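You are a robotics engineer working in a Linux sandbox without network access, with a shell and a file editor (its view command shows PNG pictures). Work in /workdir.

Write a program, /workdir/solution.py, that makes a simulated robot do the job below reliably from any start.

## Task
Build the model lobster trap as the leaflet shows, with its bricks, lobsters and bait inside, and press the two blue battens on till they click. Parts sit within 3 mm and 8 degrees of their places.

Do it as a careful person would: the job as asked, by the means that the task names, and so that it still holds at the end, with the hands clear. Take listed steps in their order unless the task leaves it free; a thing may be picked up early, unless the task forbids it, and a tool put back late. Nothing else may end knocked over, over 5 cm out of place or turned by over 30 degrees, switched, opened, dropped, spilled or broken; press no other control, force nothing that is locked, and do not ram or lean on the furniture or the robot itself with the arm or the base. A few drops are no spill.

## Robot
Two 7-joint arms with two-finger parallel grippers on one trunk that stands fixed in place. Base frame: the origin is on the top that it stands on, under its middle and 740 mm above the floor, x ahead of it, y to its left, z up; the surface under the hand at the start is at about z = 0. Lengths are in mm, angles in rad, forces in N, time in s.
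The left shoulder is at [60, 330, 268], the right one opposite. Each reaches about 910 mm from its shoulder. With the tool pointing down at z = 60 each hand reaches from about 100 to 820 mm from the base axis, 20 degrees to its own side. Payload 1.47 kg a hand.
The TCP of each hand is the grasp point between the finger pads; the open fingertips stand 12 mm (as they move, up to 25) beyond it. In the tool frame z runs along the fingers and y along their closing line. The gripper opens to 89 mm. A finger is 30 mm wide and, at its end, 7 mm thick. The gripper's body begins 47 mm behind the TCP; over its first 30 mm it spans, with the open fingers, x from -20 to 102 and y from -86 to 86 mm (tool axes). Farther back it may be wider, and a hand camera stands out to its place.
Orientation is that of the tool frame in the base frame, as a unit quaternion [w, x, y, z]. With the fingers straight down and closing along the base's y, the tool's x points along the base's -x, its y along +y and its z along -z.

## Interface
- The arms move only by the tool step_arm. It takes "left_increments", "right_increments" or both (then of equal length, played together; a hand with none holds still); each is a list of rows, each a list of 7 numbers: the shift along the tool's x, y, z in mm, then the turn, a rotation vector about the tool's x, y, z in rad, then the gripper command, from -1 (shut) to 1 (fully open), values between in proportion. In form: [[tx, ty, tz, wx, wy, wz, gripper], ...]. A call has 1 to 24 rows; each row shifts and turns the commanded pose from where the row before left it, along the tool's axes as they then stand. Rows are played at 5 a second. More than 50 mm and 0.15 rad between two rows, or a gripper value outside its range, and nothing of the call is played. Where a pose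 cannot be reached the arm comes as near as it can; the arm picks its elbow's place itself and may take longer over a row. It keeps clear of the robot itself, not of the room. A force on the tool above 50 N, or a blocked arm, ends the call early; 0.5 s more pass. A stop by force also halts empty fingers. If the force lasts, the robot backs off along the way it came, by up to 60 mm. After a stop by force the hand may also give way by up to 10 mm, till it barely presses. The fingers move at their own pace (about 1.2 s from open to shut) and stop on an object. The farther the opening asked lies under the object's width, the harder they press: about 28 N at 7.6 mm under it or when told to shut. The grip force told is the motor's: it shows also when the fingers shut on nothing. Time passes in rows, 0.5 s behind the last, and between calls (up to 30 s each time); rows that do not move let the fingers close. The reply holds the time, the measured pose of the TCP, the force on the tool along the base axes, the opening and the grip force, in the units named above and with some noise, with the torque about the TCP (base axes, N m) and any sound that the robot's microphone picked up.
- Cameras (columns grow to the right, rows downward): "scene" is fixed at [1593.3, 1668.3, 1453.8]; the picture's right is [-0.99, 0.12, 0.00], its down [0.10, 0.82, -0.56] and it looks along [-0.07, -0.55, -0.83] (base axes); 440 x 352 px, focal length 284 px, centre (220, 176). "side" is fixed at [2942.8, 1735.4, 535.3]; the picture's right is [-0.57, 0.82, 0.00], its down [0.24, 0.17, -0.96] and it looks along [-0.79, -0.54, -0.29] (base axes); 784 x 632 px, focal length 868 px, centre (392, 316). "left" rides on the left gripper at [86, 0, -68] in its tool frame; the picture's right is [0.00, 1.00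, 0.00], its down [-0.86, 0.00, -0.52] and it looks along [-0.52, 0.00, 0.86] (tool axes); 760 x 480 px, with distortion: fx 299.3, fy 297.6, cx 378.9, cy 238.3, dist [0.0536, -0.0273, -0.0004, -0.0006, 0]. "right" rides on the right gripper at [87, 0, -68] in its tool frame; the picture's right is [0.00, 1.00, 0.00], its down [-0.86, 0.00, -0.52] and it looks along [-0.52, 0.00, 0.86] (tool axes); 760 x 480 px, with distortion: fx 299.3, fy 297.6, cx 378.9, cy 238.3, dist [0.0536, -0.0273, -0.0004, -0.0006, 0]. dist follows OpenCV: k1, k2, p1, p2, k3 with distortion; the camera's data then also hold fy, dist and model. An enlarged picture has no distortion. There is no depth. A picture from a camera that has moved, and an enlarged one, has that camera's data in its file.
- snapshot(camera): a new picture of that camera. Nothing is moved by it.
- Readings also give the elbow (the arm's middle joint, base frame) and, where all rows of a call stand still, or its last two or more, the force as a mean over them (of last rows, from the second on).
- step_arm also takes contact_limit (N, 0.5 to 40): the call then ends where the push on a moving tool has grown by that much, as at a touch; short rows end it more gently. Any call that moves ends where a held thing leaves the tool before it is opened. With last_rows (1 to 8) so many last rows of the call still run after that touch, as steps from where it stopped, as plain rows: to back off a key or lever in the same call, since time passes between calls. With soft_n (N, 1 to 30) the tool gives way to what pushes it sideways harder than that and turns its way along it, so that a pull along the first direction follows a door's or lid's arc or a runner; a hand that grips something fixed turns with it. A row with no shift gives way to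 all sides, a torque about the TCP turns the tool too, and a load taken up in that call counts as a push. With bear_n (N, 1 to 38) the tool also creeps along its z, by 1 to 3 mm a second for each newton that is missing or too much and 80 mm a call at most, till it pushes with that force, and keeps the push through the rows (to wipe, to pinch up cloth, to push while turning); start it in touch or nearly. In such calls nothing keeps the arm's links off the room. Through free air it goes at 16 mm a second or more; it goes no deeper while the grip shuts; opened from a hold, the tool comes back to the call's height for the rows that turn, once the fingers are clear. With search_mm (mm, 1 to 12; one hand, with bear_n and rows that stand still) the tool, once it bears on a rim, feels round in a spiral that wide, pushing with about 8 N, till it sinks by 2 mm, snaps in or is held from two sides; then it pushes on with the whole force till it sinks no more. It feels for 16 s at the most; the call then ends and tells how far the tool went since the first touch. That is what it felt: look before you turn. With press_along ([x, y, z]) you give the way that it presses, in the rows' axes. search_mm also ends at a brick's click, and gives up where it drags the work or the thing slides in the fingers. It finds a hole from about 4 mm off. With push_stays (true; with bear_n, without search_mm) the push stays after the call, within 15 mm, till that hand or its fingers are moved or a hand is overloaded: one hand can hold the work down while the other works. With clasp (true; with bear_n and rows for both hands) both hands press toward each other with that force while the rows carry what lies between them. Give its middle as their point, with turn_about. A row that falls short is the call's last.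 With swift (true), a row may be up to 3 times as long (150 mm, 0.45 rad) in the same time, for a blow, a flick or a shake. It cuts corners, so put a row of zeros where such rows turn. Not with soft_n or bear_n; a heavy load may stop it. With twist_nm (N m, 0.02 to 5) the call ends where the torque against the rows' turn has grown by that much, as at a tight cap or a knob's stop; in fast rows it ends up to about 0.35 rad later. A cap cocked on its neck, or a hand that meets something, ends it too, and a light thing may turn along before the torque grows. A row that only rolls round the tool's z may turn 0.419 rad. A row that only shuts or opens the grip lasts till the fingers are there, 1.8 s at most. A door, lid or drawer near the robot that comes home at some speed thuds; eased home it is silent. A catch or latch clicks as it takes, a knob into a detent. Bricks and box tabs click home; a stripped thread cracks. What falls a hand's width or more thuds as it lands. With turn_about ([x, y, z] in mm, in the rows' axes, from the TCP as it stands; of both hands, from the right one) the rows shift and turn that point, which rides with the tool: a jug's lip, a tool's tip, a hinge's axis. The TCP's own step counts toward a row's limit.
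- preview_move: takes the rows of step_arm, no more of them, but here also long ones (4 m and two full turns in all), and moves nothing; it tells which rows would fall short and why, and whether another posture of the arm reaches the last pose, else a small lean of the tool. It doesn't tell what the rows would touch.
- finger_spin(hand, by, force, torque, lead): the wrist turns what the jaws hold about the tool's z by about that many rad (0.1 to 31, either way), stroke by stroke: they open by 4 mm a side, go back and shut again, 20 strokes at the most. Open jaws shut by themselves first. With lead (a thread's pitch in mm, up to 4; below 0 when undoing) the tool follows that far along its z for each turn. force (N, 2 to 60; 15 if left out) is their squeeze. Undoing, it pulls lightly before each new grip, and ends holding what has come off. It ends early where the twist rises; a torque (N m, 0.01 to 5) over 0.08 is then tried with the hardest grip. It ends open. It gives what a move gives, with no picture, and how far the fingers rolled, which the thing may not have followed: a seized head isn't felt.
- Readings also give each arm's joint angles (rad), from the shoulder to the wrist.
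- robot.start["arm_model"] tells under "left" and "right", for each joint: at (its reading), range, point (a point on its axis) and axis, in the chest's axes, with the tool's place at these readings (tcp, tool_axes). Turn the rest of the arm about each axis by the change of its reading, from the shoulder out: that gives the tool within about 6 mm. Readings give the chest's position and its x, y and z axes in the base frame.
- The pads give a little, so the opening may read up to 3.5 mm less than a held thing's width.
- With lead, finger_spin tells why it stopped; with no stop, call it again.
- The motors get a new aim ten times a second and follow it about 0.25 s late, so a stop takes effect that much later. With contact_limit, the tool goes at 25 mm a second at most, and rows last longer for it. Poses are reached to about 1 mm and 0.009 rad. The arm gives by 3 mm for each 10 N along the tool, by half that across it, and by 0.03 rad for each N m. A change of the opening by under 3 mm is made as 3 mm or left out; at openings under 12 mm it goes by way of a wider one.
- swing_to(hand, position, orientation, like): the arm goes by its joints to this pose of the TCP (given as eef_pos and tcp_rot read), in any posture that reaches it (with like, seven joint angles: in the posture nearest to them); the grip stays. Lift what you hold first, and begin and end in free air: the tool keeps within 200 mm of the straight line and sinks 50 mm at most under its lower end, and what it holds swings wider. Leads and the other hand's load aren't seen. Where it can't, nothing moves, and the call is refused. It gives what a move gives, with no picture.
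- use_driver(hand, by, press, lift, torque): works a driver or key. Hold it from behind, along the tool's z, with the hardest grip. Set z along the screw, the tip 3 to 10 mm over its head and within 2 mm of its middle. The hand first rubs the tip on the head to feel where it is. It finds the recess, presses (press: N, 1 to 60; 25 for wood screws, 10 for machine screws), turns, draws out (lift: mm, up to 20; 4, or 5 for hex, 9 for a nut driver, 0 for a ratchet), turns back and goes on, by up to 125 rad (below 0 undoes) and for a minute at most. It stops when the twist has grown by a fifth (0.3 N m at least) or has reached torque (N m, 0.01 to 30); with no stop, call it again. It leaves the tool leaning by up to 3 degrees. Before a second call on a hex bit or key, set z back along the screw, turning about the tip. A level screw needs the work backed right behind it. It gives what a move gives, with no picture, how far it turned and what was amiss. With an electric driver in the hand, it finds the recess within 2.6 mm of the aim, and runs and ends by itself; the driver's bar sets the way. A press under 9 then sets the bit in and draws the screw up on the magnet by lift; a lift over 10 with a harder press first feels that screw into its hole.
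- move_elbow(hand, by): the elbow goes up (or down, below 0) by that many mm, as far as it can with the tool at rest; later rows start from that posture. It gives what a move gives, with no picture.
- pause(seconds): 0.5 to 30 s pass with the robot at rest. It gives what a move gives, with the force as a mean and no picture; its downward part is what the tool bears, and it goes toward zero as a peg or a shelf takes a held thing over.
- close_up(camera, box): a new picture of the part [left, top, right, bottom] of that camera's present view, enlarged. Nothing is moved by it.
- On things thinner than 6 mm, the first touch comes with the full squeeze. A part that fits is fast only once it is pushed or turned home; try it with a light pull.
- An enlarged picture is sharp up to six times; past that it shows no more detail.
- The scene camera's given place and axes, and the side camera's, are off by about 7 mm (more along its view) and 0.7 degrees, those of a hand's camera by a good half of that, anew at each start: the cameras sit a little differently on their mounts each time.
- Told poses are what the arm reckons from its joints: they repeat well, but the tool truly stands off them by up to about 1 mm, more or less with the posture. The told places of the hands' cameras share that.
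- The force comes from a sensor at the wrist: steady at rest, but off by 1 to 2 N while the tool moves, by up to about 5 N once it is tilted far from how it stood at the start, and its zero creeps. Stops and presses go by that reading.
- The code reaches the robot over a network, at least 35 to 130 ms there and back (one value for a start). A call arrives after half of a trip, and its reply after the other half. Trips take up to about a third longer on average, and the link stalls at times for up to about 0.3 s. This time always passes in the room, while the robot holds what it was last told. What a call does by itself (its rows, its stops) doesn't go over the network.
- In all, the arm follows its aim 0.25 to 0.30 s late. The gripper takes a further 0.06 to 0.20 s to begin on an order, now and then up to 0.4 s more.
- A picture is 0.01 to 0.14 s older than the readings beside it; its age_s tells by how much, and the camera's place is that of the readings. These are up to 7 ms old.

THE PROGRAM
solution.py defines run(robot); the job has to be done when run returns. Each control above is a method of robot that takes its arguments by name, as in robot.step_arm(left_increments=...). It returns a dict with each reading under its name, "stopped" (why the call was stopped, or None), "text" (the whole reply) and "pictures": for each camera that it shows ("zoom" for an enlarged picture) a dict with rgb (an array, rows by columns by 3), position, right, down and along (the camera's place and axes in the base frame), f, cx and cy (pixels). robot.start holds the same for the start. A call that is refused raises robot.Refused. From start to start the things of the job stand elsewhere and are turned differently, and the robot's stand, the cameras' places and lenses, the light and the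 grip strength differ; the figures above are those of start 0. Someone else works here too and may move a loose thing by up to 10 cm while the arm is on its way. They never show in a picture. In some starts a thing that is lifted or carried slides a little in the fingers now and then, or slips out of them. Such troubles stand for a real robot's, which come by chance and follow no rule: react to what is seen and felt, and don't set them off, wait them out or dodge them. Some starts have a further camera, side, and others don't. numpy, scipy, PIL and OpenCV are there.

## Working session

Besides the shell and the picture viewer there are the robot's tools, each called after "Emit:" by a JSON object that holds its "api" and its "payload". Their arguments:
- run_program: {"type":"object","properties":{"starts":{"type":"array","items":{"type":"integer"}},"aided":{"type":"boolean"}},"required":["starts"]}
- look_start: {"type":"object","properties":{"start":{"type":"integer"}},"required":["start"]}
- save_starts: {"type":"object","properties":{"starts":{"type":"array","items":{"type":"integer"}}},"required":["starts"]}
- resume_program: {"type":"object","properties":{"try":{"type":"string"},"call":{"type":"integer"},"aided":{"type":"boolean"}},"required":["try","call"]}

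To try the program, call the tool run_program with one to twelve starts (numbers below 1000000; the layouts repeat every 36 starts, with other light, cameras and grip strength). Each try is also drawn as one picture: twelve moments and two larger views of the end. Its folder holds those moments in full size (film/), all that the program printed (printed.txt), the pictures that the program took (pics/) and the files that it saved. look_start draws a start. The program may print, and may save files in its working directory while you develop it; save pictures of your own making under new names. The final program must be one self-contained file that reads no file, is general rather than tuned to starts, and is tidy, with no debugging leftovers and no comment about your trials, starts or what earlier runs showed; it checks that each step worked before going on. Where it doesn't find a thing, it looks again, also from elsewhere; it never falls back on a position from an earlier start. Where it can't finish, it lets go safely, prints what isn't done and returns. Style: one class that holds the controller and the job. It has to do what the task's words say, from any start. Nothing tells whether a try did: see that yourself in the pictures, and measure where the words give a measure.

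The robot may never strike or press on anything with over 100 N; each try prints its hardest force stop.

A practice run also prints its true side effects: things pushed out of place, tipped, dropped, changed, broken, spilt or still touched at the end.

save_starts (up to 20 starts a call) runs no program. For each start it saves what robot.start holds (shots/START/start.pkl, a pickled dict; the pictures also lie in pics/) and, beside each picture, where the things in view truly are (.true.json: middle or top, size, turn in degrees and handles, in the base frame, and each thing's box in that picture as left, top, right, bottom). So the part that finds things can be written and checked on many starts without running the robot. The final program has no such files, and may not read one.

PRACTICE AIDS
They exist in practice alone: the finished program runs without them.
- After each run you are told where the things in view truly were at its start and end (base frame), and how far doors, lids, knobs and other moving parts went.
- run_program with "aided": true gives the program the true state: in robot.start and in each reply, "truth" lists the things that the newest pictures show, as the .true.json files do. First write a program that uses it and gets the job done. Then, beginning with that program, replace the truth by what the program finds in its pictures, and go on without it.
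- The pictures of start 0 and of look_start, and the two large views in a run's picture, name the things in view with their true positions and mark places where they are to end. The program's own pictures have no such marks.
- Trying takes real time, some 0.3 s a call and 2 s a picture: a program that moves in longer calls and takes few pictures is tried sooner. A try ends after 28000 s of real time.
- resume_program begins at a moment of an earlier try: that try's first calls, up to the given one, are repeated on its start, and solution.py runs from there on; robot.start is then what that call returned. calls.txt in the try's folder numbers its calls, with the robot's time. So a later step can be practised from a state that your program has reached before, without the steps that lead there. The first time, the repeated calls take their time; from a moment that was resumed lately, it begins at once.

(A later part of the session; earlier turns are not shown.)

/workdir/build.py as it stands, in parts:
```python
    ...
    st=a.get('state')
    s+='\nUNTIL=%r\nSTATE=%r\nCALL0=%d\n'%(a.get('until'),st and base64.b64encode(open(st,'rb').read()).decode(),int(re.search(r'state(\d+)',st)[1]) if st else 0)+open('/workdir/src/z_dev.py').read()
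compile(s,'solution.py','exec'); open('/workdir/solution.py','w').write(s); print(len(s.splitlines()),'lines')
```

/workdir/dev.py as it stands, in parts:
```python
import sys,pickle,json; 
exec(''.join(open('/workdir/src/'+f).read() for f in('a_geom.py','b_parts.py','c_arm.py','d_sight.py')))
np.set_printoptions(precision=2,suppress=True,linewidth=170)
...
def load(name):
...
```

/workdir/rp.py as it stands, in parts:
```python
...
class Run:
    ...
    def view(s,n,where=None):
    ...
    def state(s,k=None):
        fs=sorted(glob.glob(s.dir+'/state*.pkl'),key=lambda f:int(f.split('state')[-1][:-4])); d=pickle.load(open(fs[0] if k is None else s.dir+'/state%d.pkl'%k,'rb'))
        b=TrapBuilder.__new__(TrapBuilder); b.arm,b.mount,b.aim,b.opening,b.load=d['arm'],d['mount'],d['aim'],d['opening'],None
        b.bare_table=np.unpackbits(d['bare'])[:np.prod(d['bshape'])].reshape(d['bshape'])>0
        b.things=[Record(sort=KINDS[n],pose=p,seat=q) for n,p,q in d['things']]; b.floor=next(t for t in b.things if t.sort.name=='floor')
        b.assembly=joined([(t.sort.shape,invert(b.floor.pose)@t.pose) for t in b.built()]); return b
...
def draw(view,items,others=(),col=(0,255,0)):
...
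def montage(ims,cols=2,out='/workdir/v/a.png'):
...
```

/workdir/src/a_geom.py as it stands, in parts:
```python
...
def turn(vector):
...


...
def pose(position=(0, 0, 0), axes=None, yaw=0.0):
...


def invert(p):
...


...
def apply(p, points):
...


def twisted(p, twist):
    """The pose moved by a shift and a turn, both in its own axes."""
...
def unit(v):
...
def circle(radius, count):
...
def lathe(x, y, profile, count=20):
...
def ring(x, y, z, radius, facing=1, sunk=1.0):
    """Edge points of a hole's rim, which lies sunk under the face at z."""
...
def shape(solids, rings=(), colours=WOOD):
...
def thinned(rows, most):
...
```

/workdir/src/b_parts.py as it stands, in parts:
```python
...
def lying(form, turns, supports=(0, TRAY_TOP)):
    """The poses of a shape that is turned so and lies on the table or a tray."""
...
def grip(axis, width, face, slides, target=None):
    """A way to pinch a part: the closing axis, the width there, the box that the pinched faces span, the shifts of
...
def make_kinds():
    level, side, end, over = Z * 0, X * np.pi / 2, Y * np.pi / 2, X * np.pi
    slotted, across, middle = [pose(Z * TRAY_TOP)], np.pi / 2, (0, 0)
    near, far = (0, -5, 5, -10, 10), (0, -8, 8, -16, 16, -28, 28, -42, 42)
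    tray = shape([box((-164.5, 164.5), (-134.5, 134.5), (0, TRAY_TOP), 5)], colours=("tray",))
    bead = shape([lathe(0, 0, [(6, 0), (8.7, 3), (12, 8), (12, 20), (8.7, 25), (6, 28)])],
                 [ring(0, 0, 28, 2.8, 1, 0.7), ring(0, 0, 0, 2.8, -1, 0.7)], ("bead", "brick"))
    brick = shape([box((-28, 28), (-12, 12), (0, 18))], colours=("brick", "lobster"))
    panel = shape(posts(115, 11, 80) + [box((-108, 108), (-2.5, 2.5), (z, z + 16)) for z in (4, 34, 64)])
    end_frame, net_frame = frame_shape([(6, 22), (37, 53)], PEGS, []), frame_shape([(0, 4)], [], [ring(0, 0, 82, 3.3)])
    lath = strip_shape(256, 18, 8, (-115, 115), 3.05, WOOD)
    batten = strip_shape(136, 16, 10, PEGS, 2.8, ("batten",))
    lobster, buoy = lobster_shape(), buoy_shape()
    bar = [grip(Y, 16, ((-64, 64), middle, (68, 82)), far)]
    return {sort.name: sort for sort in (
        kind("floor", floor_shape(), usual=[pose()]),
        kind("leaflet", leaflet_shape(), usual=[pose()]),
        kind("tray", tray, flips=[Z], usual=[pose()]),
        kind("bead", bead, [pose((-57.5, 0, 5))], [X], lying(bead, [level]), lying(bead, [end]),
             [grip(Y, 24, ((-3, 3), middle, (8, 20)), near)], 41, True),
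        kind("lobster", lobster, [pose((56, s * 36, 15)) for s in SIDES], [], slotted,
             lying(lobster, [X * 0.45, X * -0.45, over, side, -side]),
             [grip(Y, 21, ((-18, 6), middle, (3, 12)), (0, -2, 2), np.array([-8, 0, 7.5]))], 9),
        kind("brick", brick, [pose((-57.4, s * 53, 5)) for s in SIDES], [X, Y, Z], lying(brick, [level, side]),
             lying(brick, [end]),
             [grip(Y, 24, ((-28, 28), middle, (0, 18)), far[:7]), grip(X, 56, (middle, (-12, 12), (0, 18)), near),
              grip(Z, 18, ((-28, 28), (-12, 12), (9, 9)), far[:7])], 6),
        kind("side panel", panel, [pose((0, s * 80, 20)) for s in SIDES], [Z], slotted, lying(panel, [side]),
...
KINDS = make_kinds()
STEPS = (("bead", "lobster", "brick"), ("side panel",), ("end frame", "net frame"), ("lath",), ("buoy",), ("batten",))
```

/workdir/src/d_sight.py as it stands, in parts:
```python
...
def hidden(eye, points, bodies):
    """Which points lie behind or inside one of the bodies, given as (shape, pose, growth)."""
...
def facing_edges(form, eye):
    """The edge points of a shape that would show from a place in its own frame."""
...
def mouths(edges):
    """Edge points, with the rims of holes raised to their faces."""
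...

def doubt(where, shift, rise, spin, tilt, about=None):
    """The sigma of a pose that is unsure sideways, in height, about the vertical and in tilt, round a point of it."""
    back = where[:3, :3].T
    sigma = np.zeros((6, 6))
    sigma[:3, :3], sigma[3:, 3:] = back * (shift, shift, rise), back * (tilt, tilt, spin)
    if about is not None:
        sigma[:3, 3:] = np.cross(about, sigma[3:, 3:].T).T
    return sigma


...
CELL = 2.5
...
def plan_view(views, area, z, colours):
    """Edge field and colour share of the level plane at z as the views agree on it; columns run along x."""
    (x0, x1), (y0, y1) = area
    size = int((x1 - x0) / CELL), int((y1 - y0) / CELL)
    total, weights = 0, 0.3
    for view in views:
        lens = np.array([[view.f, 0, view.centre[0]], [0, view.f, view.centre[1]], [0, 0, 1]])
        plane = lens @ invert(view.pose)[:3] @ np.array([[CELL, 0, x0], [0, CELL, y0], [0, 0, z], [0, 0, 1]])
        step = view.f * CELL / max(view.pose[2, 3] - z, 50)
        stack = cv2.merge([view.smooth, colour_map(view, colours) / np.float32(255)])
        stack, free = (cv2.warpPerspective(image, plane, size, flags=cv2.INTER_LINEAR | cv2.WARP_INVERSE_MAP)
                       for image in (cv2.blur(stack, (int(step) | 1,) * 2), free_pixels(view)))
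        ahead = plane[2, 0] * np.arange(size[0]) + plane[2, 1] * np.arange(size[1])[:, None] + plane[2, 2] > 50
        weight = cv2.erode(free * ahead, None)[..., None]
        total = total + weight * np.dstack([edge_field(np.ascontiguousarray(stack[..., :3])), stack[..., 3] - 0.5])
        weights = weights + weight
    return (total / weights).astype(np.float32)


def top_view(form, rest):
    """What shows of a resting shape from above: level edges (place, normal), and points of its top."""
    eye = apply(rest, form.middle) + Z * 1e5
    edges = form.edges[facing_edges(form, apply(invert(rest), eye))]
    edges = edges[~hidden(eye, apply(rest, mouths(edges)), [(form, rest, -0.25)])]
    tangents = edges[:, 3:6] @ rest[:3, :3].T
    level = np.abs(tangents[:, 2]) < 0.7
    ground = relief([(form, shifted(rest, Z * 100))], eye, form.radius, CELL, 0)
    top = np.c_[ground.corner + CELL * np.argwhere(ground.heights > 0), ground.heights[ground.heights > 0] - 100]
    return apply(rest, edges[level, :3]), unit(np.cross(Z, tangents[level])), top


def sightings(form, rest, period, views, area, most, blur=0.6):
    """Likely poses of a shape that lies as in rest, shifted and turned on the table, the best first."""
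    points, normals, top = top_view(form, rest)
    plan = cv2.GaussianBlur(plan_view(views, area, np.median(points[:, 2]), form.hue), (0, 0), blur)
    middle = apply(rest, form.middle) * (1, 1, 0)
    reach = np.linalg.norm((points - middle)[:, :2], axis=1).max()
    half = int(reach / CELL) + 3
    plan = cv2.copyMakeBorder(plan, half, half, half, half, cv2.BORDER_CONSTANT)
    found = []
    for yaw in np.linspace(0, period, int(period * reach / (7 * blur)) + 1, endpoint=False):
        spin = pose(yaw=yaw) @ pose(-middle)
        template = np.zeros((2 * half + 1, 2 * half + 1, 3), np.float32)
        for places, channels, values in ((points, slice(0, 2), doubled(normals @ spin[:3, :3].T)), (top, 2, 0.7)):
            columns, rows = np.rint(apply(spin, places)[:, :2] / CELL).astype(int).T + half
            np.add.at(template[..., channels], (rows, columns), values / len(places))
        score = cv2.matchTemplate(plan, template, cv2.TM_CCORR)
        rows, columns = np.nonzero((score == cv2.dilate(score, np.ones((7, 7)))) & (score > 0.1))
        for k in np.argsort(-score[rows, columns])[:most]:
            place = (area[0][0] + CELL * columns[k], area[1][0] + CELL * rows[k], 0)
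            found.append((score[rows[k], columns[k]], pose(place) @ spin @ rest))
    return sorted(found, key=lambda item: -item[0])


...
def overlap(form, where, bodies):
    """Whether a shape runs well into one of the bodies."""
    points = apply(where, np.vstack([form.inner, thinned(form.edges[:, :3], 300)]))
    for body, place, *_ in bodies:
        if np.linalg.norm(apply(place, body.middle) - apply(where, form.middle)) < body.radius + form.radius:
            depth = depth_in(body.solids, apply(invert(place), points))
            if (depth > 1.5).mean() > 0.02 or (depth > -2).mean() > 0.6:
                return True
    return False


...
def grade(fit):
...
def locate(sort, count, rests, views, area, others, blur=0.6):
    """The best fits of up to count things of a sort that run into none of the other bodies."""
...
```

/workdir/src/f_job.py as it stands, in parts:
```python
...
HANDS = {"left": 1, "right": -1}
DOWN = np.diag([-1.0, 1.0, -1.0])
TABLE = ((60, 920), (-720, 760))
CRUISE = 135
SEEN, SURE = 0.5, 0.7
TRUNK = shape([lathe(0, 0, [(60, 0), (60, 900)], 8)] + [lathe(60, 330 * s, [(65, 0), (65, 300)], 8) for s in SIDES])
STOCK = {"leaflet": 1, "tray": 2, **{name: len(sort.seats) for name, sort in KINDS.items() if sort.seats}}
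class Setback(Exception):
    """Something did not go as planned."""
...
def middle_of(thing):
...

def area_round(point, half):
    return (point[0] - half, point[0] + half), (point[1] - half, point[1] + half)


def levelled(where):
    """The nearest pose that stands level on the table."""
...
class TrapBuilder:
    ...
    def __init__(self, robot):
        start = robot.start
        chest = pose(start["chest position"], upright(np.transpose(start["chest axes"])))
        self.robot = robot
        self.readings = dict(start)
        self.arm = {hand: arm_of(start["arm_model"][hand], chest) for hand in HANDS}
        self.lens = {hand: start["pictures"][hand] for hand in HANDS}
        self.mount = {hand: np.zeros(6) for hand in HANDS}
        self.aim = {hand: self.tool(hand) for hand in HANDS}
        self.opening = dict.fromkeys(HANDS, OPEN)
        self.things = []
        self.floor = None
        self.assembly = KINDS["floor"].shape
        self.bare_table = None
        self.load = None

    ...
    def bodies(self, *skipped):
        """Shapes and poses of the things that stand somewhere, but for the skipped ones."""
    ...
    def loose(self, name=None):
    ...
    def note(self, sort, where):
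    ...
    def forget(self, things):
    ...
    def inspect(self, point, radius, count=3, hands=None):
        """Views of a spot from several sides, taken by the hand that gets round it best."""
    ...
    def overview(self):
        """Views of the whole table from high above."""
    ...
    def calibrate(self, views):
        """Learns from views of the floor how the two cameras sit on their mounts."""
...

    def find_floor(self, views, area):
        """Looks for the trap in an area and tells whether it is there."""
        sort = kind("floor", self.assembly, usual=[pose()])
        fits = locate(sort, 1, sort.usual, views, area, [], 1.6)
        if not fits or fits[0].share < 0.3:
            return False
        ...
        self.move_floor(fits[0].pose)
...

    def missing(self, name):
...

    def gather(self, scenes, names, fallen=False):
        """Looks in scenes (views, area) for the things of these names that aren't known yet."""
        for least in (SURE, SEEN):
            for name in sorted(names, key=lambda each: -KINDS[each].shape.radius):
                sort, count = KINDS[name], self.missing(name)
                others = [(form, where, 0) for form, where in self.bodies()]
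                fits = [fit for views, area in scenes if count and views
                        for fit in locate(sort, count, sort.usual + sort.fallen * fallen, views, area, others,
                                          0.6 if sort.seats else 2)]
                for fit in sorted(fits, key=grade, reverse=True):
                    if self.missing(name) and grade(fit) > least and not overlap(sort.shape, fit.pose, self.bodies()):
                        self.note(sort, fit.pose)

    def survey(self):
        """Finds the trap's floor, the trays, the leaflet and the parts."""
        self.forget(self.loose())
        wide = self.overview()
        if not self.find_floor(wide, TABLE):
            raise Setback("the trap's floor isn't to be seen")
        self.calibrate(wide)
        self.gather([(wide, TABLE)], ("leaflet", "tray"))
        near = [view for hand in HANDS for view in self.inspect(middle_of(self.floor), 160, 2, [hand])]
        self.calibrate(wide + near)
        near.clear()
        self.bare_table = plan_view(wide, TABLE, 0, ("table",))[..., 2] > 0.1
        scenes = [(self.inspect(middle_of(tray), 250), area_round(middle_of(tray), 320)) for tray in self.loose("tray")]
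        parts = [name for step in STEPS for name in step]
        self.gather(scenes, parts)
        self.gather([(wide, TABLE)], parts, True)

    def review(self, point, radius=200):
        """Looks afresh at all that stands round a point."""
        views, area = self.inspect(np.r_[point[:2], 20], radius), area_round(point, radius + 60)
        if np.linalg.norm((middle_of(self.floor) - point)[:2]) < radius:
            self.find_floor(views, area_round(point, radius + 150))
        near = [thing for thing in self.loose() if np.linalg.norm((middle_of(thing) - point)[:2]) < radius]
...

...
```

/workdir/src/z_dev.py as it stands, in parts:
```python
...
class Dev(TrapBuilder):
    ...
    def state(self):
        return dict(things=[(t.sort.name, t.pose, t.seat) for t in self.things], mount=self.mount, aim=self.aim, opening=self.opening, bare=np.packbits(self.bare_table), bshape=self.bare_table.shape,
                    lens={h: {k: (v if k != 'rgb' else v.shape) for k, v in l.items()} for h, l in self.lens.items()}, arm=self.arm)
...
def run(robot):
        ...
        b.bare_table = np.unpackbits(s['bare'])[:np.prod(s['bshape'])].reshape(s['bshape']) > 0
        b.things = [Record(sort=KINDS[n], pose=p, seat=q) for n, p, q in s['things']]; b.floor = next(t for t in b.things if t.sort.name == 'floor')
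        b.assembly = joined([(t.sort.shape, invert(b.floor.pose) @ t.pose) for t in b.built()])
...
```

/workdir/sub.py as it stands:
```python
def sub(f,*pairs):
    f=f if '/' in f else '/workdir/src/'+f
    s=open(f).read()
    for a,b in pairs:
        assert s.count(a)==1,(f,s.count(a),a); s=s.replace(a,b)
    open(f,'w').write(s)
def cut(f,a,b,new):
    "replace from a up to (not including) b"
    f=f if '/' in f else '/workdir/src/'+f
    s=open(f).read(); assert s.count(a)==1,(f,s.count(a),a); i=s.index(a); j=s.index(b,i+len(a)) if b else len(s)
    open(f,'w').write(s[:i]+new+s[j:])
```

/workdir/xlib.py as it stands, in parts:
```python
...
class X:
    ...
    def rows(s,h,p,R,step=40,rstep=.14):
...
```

```bash
cd /workdir; python - <<'E'
from sub import *
sub('b_parts.py',("lathe(0, 0, [(6, 0), (8.7, 3), (12, 8), (12, 20), (8.7, 25), (6, 28)])],\n                 [ring(0, 0, 28, 2.8, 1, 0.7), ring(0, 0, 0, 2.8, -1, 0.7)]","lathe(0, 0, [(8, 0), (12, 4), (12, 20), (6, 28)], 24)],\n                 [ring(0, 0, 28, 2.7, 1, 0.7), ring(0, 0, 0, 2.7, -1, 0.7)]"),
("""[pose((-57.5, 0, 5))], [X], lying(bead, [level]), lying(bead, [end]),
             [grip(Y, 24, ((-3, 3), middle, (8, 20)), near)]""","""[pose((-57.5, 0, 5))], [], lying(bead, [level]), lying(bead, [end, over]),
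             [grip(Y, 24, ((-3, 3), middle, (4, 20)), near)]"""))
E
python rp.py 011_start0 v 12 13 14 15 16 17
```

```text
(no output)
```

View /workdir/v/a.png

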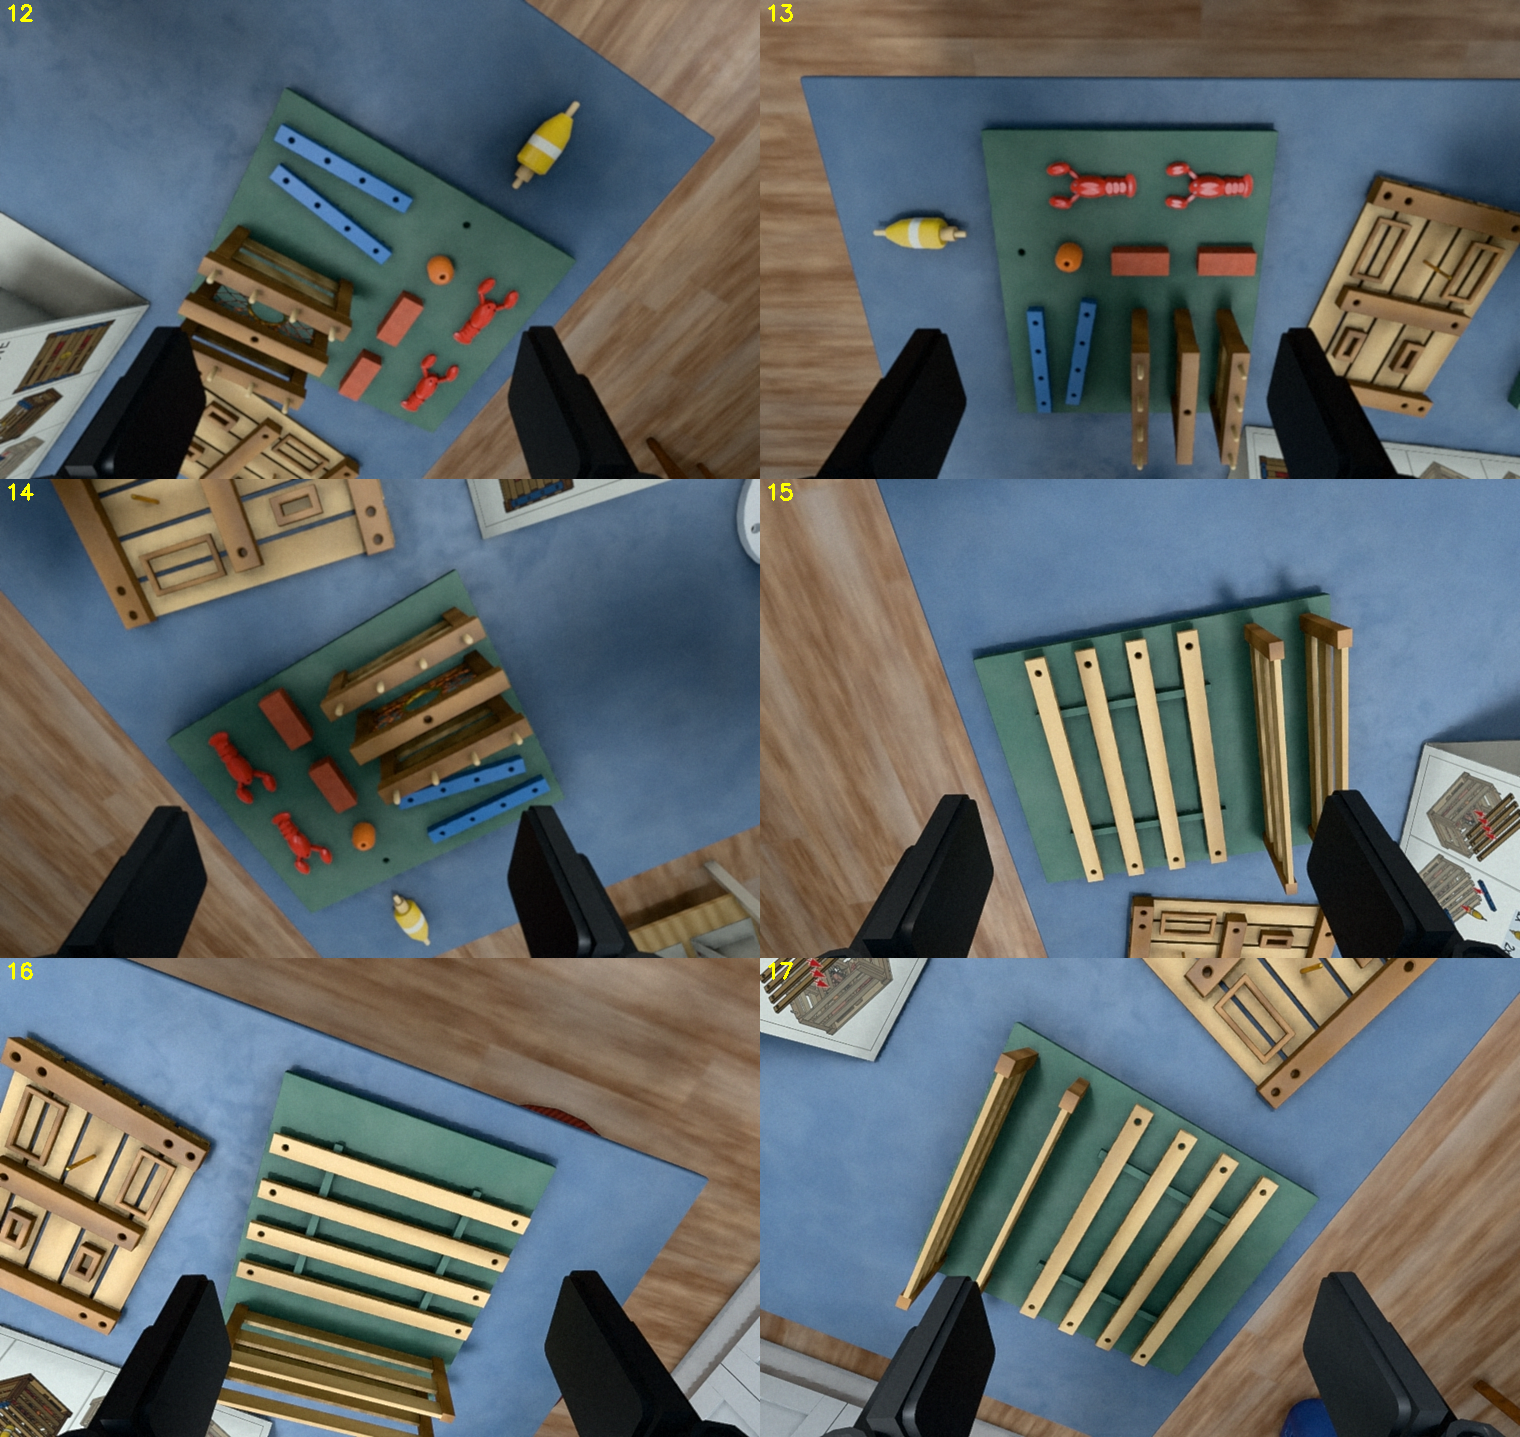

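```bash
cd /workdir; cat > t9.py <<'E'
from rp import *
R=Run(sys.argv[1]); b=R.state()
V=[R.view(n) for n in range(18)]
for v in V: v.pose=twisted(v.told,b.mount[v.hand])
def vis(p): return np.clip(np.dstack([np.abs(p[...,0])*300,np.abs(p[...,1])*300,(p[...,2]+.5)*255]),0,255).astype(np.uint8)
ims=[]
for vs,c in((V[12:15],(520,360)),(V[15:18],(520,-230))):
    for z in(100,30): ims.append(cv2.resize(vis(plan_view(vs,area_round(c,320),z,("wood",))),(380,380)))
ims.append(cv2.resize(vis(plan_view(V[:8],TABLE,0,("table","tray"))),(380,380))); ims.append(cv2.resize(vis(plan_view(V[:8],TABLE,18,("tray",))),(380,380)))
montage(ims,3)
K=KINDS['end frame']
for sc,w in sightings(K.shape,K.usual[0],np.pi,V[12:15],area_round((520,360),320),12)[:400]:
    if w[0,3]<700: print('%.2f'%sc,w[:3,3].round(),round(np.degrees(np.arctan2(w[1,0],w[0,0]))),end=' | ')
E
python t9.py 011_start0 | cut -c1-900
```

```text
0.62 [435. 310.  18.] 0 | 0.57 [435. 265.  18.] 0 | 0.53 [435. 310.  18.] 177 | 0.50 [438. 355.  18.] 0 | 0.49 [435. 310.  18.] 3 | 0.47 [435. 265.  18.] 177 | 0.44 [435. 265.  18.] 3 | 0.42 [435. 355.  18.] 177 | 0.39 [438. 355.  18.] 3 | 0.36 [480. 148.  18.] 166 | 0.35 [482. 148.  18.] 163 | 0.35 [435. 312.  18.] 173 | 0.35 [482. 150.  18.] 170 | 0.34 [475. 308.  18.] 177 | 0.33 [435. 315.  18.] 7 | 0.32 [460. 155.  18.] 163 | 0.32 [462. 158.  18.] 166 | 0.32 [462. 152.  18.] 170 | 0.32 [482. 150.  18.] 173 | 0.31 [480. 148.  18.] 159 | 0.31 [462. 155.  18.] 173 | 0.31 [470. 125.  18.] 163 | 0.30 [455. 158.  18.] 159 | 0.29 [435. 262.  18.] 173 | 0.29 [472. 128.  18.] 166 | 0.29 [435. 270.  18.] 7 | 0.29 [478. 145.  18.] 0 | 0.28 [472. 265.  18.] 177 | 0.28 [432. 258.  18.] 170 | 0.28 [522. 142.  18.] 170 | 0.28 [482. 108.  18.] 152 | 0.28 [478. 145.  18.] 156 | 0.27 [418. 312.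  18.] 
```

View /workdir/v/a.png

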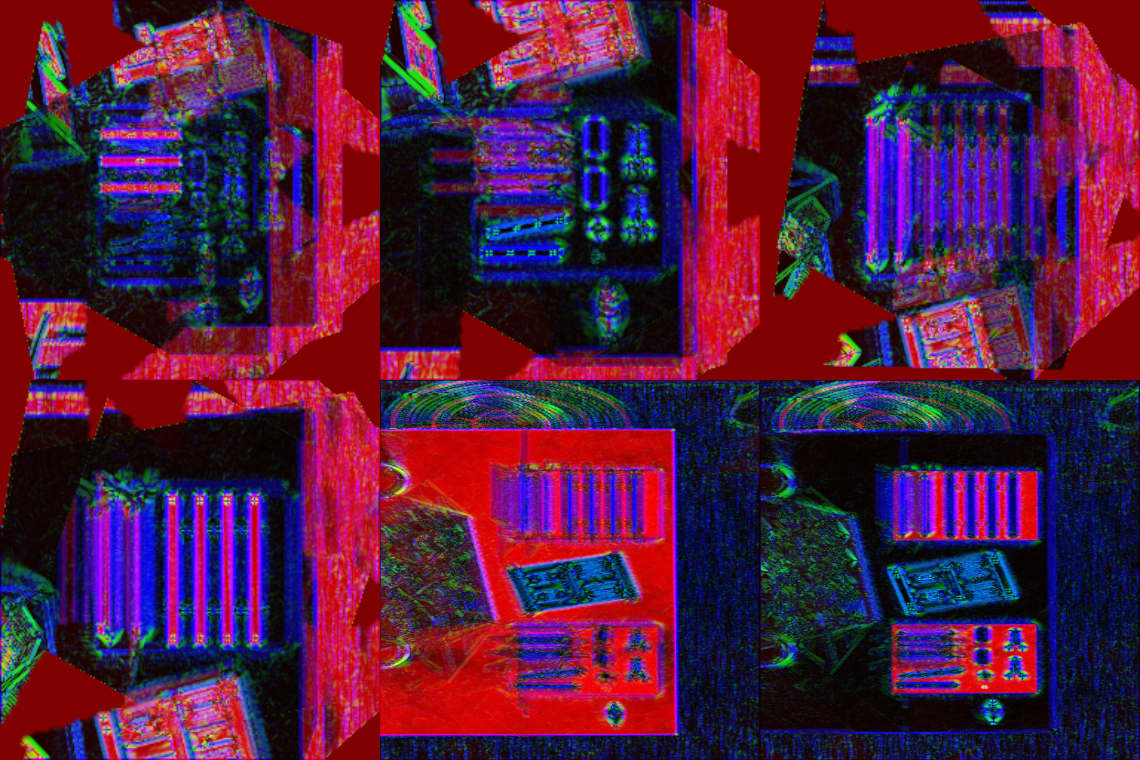

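```bash
cd /workdir; python - <<'E'
from sub import *
sub('d_sight.py',
('''    """Edge field and colour share of the level plane at z as the views agree on it; columns run along x."""
    (x0, x1), (y0, y1) = area
''','''    """Edge field and colour share of the level plane at z as the views agree on it, over the box round an area
    (a convex outline); columns run along x."""
    (x0, y0), (x1, y1) = area.min(0), area.max(0)
'''),
('''def top_view(form, rest):''','''def table_outline(views, area):
    """The outline of the table's top, a little widened."""
    top = cv2.morphologyEx((plan_view(views, area, 0, ("table",))[..., 2] > 0.2).astype(np.uint8), cv2.MORPH_OPEN, np.ones((7, 7)))
    _, labels, stats, _ = cv2.connectedComponentsWithStats(cv2.dilate(top, np.ones((15, 15))))
    if len(stats) < 2:
        return area
    cells = np.argwhere(labels == 1 + np.argmax(stats[1:, cv2.CC_STAT_AREA]))[:, ::-1]
    return area.min(0) + CELL * cv2.convexHull(cells.astype(np.float32))[:, 0]


def top_view(form, rest):'''),
('''    middle = apply(rest, form.middle) * (1, 1, 0)
''','''    corner, middle = area.min(0), apply(rest, form.middle) * (1, 1, 0)
    inside = cv2.fillConvexPoly(np.zeros(plan.shape[:2], np.float32), ((area - corner) / CELL).astype(np.int32), 1)
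    if (plan[..., 2] * inside).max() < 0.05:
        return []
'''),
("score = cv2.matchTemplate(plan, template, cv2.TM_CCORR)","score = cv2.matchTemplate(plan, template, cv2.TM_CCORR) * inside"),
("(score > 0.1))","(score > 0.15))"),
("place = (area[0][0] + CELL * columns[k], area[1][0] + CELL * rows[k], 0)","place = (corner[0] + CELL * columns[k], corner[1] + CELL * rows[k], 0)"),
('''    """Whether a shape runs well into one of the bodies."""
    points = apply(where, np.vstack([form.inner, thinned(form.edges[:, :3], 300)]))
''','''    """Whether a shape, without its pegs, runs well into one of the bodies."""
    points = np.vstack([form.inner, thinned(form.edges[:, :3], 300)])
    points = apply(where, points[points[:, 2] >= 0])
'''),
('''def doubt(where,''','''def insight(form, where, eye, bodies):
    """The weight of the evidence for twists of a shape's pose that a picture from a place would give."""
    local = apply(invert(where), eye)
    edges = form.edges[thinned(facing_edges(form, local), 80)]
    edges = edges[~hidden(eye, apply(where, mouths(edges)), bodies)]
    normals = unit(np.cross(edges[:, 3:6], edges[:, :3] - local))
    slopes = np.c_[normals, np.cross(edges[:, :3], normals)]
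    return slopes.T @ slopes / (1 + np.linalg.norm(local) / 200) ** 2


def doubt(where,'''))
sub('f_job.py',
("TABLE = ((60, 920), (-720, 760))","REACH = np.array([(60, -760), (920, -760), (920, 760), (60, 760)], np.float32)"),
('''def area_round(point, half):
    return (point[0] - half, point[0] + half), (point[1] - half, point[1] + half)


''',''),
("        self.bare_table = None\n","        self.table = REACH\n        self.bare_table = None\n"),
('''    def find_floor(self''','''    def area_round(self, point, radius):
        return cv2.intersectConvexConvex(np.float32((point + circle(radius, 12))[:, :2]), np.float32(self.table))[1].reshape(-1, 2)

    def find_floor(self'''),
("area_round(point, radius + 60)","self.area_round(point, radius + 60)"),("self.find_floor(views, area_round(","self.find_floor(views, self.area_round("))
cut('f_job.py',"    def gather(self","    def review(",'''    def gather(self, scenes, names, fallen=False):
        """Looks in scenes (views, area) for the things of these names that aren't known yet."""
        added = True
        while added:
            others, added = [(form, where, 0) for form, where in self.bodies()], False
            finds = [(sort, fit) for sort in map(KINDS.get, names) for views, area in scenes if self.missing(sort.name) and views
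                     for fit in locate(sort, self.missing(sort.name), sort.usual + sort.fallen * fallen, views, area, others,
                                       0.6 if sort.seats else 2)]
            for sort, fit in sorted(finds, key=lambda find: -grade(find[1])):
                least = SURE if added else SEEN
                if self.missing(sort.name) and grade(fit) > least and not overlap(sort.shape, fit.pose, self.bodies()):
                    added = bool(self.note(sort, fit.pose))

    def survey(self):
        """Finds the trap's floor, the trays, the leaflet and the parts."""
        self.forget(self.loose())
        wide = self.overview()
        self.table = table_outline(wide, REACH)
        if not self.find_floor(wide, self.table):
            raise Setback("the trap's floor isn't to be seen")
        self.calibrate(wide)
        self.gather([(wide, self.table)], ("leaflet", "tray"))
        self.calibrate(wide + [view for hand in HANDS for view in self.inspect(middle_of(self.floor), 160, 2, [hand])])
        self.bare_table = plan_view(wide, REACH, 0, ("table",))[..., 2] > 0.1
        self.take_stock(wide, [(self.inspect(middle_of(tray), 230), self.area_round(middle_of(tray), 340))
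                               for tray in self.loose("tray")])

    def take_stock(self, wide, scenes):
        parts = [name for step in STEPS for name in step]
        self.forget(self.loose("tray"))
        self.gather(scenes, parts)
        self.gather(scenes, ("tray",))
        self.gather([(wide, self.table)], parts + ["tray"], True)

''')
sub('f_job.py',("SEEN, SURE = 0.5, 0.7","SEEN, SURE = 0.7, 0.85"))
sub('z_dev.py',("bshape=self.bare_table.shape,","bshape=self.bare_table.shape, table=self.table,"),("        b.things = [Record","        b.table = s['table']\n        b.things = [Record"))
sub('/workdir/rp.py',("        b.things=[Record","        b.table=d.get('table')\n        b.things=[Record"))
E
cat > t_stock.py <<'E'
from rp import *
import rp
NAMES={'trap floor':'floor','top lath':'lath','ballast brick':'brick','toy lobster':'lobster','bait bead':'bead','model buoy':'buoy'}
def truth(s):
    seen={}
    for f in glob.glob(f'/workdir/shots/{s%36}/pics/*.true.json'):
        for t in json.load(open(f))['things']: seen[(t['name'],tuple(t['centre']))]=t
    return [dict(t,name=NAMES.get(t['name'],t['name'])) for t in seen.values()]
verbose='-v' in sys.argv; _loc=rp.locate; G={}
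def loc(sort,count,rests,views,area,others,blur=.6):
    t0=time.time(); r=_loc(sort,count,rests,views,area,others,blur)
    for f in r: G[id(f.pose)]=f
    if verbose and r: print(' ',sort.name,count,views[0].n,' '.join('%.2f/%.2f%s'%(f.share,f.tint,apply(f.pose,sort.shape.middle).round()) for f in r[:count+1]),'%.1f'%(time.time()-t0))
    return r
rp.locate=loc
def stock(run):
    R=Run(run); b=R.state(); T=truth(int(run.split('start')[1])); t0=time.time()
    V=[R.view(n) for n in range(18)]
    for v in V: v.pose=twisted(v.told,b.mount[v.hand])
    b.table=table_outline(V[:8],REACH); b.things=[t for t in b.things if t.sort.name in('floor','leaflet')]
    aim=lambda v:v.pose[:3,3]+(lambda d:d*(9-v.pose[2,3])/d[2])(v.pose[:3,:3]@turn(X*.1)@Z)
    b.take_stock(V[:8],[(vs,b.area_round(np.mean([aim(v) for v in vs],0),340)) for vs in(V[12:15],V[15:18])])
    line=run[4:]
    for name in STOCK:
        if name=='leaflet': continue
        line+=' |'+name[:4]+('' if not b.missing(name) else ' MISSING')
        for t in b.loose(name):
            d=min([np.linalg.norm(middle_of(t)-x['centre']) for x in T if x['name']==name],default=-1)
            line+=' %.2f'%grade(G[id(t.pose)])+('' if d<2.5 else '(%.0f!)'%d)
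    print(line,'%.0fs'%(time.time()-t0),flush=True); return b,V
if __name__=='__main__':
    for run in sys.argv[1:]:
        if run!='-v': b,V=stock(run)
    montage([draw(V[i],b.bodies()) for i in(12,14,15,17)])
E
python t_stock.py -v 011_start0 & python t_stock.py 011_start2 011_start4; wait
```

```text
start2 |tray 1.13 1.11 |bead 1.14 |lobs 1.21 1.12 |bric 1.09 1.06 |side 1.06 1.00 |end  1.07 1.02 |net  1.08 |lath 1.19 1.12 1.12 1.10 |buoy 1.13 |batt 1.14 1.11 36s
  brick 2 12 0.81/0.88[560. 270.  27.] 0.18/0.00[443. 159.  27.] 1.7
  side panel 2 12 0.27/0.55[504. 156.  52.] 0.16/0.80[734. 177.  52.] 2.2
  side panel 2 15 0.77/0.66[ 432. -231.   51.] 0.68/0.76[ 382. -232.   51.] 0.29/0.29[ 405. -249.   52.] 1.8
  end frame 2 12 0.54/0.73[436. 266.  61.] 0.43/0.80[436. 310.  61.] 0.27/0.87[464. 153.  61.] 1.7
  end frame 2 15 0.31/0.48[ 436. -286.   61.] 0.30/0.46[ 394. -274.   61.] 0.27/0.40[ 394. -192.   61.] 1.3
  net frame 1 12 0.60/0.80[436. 310.  52.] 0.54/0.71[436. 265.  53.] 1.0
  net frame 1 15 0.30/0.58[ 428. -254.   53.] 0.22/0.48[ 388. -280.   53.] 1.4
  lath 4 12 0.35/0.88[467. 123.  30.] 0.32/0.86[512. 139.  30.] 0.27/0.87[503. 105.  30.] 0.25/0.84[507. 125.  30.] 0.26/0.81[501. 115.  30.] 2.4
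  lath 4 15 0.90/0.84[ 490. -232.   29.] 0.80/0.78[ 536. -232.   29.] 0.77/0.81[ 582. -232.   29.] 0.58/0.78[ 627. -232.   30.] 0.50/0.79[ 374. -240.   30.] 2.8
  batten 2 15 0.17/0.39[ 443. -194.   17.] 0.14/0.27[ 442. -240.   30.] 3.0
  brick 1 12 0.31/0.00[564. 269.  11.] 0.18/0.00[443. 159.  27.] 1.3
  end frame 2 12 0.61/0.73[436. 265.  61.] 0.27/0.87[464. 153.  61.] 0.27/0.84[469. 127.  61.] 1.8
  end frame 2 15 0.32/0.46[ 438. -258.   61.] 0.29/0.41[ 394. -275.   61.] 0.23/0.34[ 535. -233.   61.] 1.6
  batten 2 15 0.16/0.39[ 443. -195.   18.] 0.16/0.36[ 439. -227.   11.] 0.14/0.31[ 388. -193.    5.] 3.2
  brick 1 12 0.31/0.00[564. 269.  11.] 0.16/0.00[443. 159.  27.] 1.5
  end frame 1 12 0.27/0.87[464. 153.  61.] 0.27/0.84[469. 127.  61.] 1.5
  end frame 1 15 0.32/0.46[ 438. -258.   61.] 0.29/0.41[ 394. -275.   61.] 1.3
  batten 2 15 0.16/0.39[ 443. -195.   18.] 0.16/0.36[ 439. -227.   11.] 0.14/0.31[ 388. -193.    5.] 2.2
  tray 2 15 0.68/0.76[ 524. -232.    9.] 1.9
  lobster 2 0 0.36/0.84[630. 281.  25.] 16.7
  brick 1 0 0.16/0.00[ 627. -331.   30.] 0.14/0.00[ 603. -330.   27.] 3.9
  end frame 1 0 0.23/0.62[ 721. -255.   61.] 0.23/0.58[ 590. -179.   61.] 6.8
  batten 2 0 0.28/0.49[610. 226.  11.] 0.19/0.28[ 445. -256.   26.] 0.20/0.16[ 394. -200.   26.] 8.1
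start0 |tray MISSING 0.98 |bead MISSING |lobs MISSING |bric MISSING 1.17 |side 1.03(3!) 0.98 |end  MISSING 0.90 |net  0.92 |lath 1.23 1.11 1.09(3!) 0.89 |buoy MISSING |batt MISSING 79s
start4 |tray MISSING 1.06 |bead 1.17 |lobs 1.21 1.16 |bric MISSING |side 0.76(581!) 0.73(813!) |end  1.13 1.06 |net  0.96 |lath 0.71(319!) 0.93(706!) 0.86(521!) 0.80(805!) |buoy 1.24 |batt 1.23 1.18 62s
```

```bash
cd /workdir; python - <<'E'
from sub import *
cut('d_sight.py','    top = cv2.morphologyEx((plan_view','def top_view','''    top = (plan_view(views, area, 0, ("table", "tray"))[..., 2] > 0.1).astype(np.uint8)
    top = cv2.dilate(cv2.erode(top, np.ones((5, 5))), np.ones((17, 17)))
    _, labels, stats, _ = cv2.connectedComponentsWithStats(top)
    sizes = stats[1:, cv2.CC_STAT_AREA]
    cells = np.argwhere(np.isin(labels, 1 + np.flatnonzero(sizes > 0.15 * sizes.max(initial=0))))[:, ::-1]
    return area.min(0) + CELL * cv2.convexHull(np.float32(cells))[:, 0] if len(cells) else area


''')
E
cat > t10.py <<'E'
from rp import *
import dev
ims=[]
for s in range(12):
    V=[dev.load('runs/009_start%d/v%d'%(s,i)) for i in range(8)]
    p=plan_view(V,REACH,0,("table","tray")); im=cv2.cvtColor(np.clip((p[...,2]+.5)*255,0,255).astype(np.uint8),cv2.COLOR_GRAY2BGR)
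    cv2.polylines(im,[((table_outline(V,REACH)-REACH.min(0))/CELL).astype(np.int32)],True,(0,0,255),2); ims.append(im)
montage(ims,6)
E
python t10.py; cp v/a.png v/b.png; python t_stock.py -v 011_start0 & python t_stock.py 011_start4; wait
```

```text
start4 |tray 1.06 0.72 |bead 1.17 |lobs 1.21 1.16 |bric MISSING |side 1.01 0.94 |end  1.13 1.06 |net  0.96 |lath 1.29 1.21 1.17 1.11 |buoy 1.24 |batt 1.23 1.18 36s
  bead 1 12 0.85/0.88[566. 424.  32.] 0.5
  lobster 2 12 0.74/0.97[636. 399.  21.] 0.72/0.91[635. 289.  21.] 4.0
  brick 2 12 0.88/0.89[561. 355.  27.] 0.81/0.88[560. 270.  27.] 0.48/0.88[639. 278.  14.] 2.3
  side panel 2 12 0.18/0.79[734. 177.  52.] 0.22/0.65[732. 522.  52.] 0.11/0.08[692. 371.  52.] 2.2
  side panel 2 15 0.77/0.66[ 432. -231.   51.] 0.68/0.76[ 382. -232.   51.] 0.29/0.29[ 405. -249.   52.] 2.5
  end frame 2 12 0.65/0.78[436. 355.  61.] 0.53/0.73[436. 265.  61.] 0.43/0.80[435. 310.  61.] 1.7
  end frame 2 15 0.32/0.48[ 436. -286.   61.] 0.30/0.46[ 394. -274.   61.] 1.6
  net frame 1 12 0.60/0.79[436. 310.  53.] 0.59/0.81[436. 355.  53.] 1.5
  net frame 1 15 0.29/0.57[ 428. -254.   53.] 0.26/0.39[ 436. -287.   53.] 1.0
  lath 4 12 0.35/0.88[467. 123.  30.] 0.32/0.86[512. 139.  30.] 0.28/0.87[503. 105.  30.] 0.25/0.84[507. 125.  30.] 0.23/0.80[738. 209.  30.] 3.0
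  lath 4 15 0.89/0.84[ 490. -232.   29.] 0.80/0.78[ 536. -232.   29.] 0.76/0.81[ 582. -232.   29.] 0.59/0.78[ 627. -232.   30.] 0.51/0.79[ 374. -240.   30.] 2.5
  buoy 1 12 0.83/0.94[586. 573.  15.] 3.4
  batten 2 12 0.90/0.94[447. 420.  24.] 0.80/0.93[436. 465.  24.] 4.3
  batten 2 15 0.18/0.39[ 443. -194.   17.] 0.15/0.27[ 442. -240.   30.] 0.17/0.22[ 389. -193.    5.] 2.5
  end frame 1 12 0.61/0.73[436. 265.  61.] 0.28/0.84[469. 127.  61.] 1.5
  end frame 1 15 0.32/0.46[ 438. -258.   61.] 0.29/0.41[ 394. -275.   61.] 0.9
  tray 2 12 0.71/0.58[521. 365.   9.] 1.2
  tray 2 15 0.70/0.76[ 524. -232.    9.] 1.3
start0 |tray 1.00 0.94 |bead 1.20 |lobs 1.12 1.09 |bric 1.24 1.16 |side 1.03(3!) 0.99 |end  0.96 0.90 |net  0.92 |lath 1.22 1.11 1.09 0.90 |buoy 1.21(3!) |batt 1.27 1.18 39s
```

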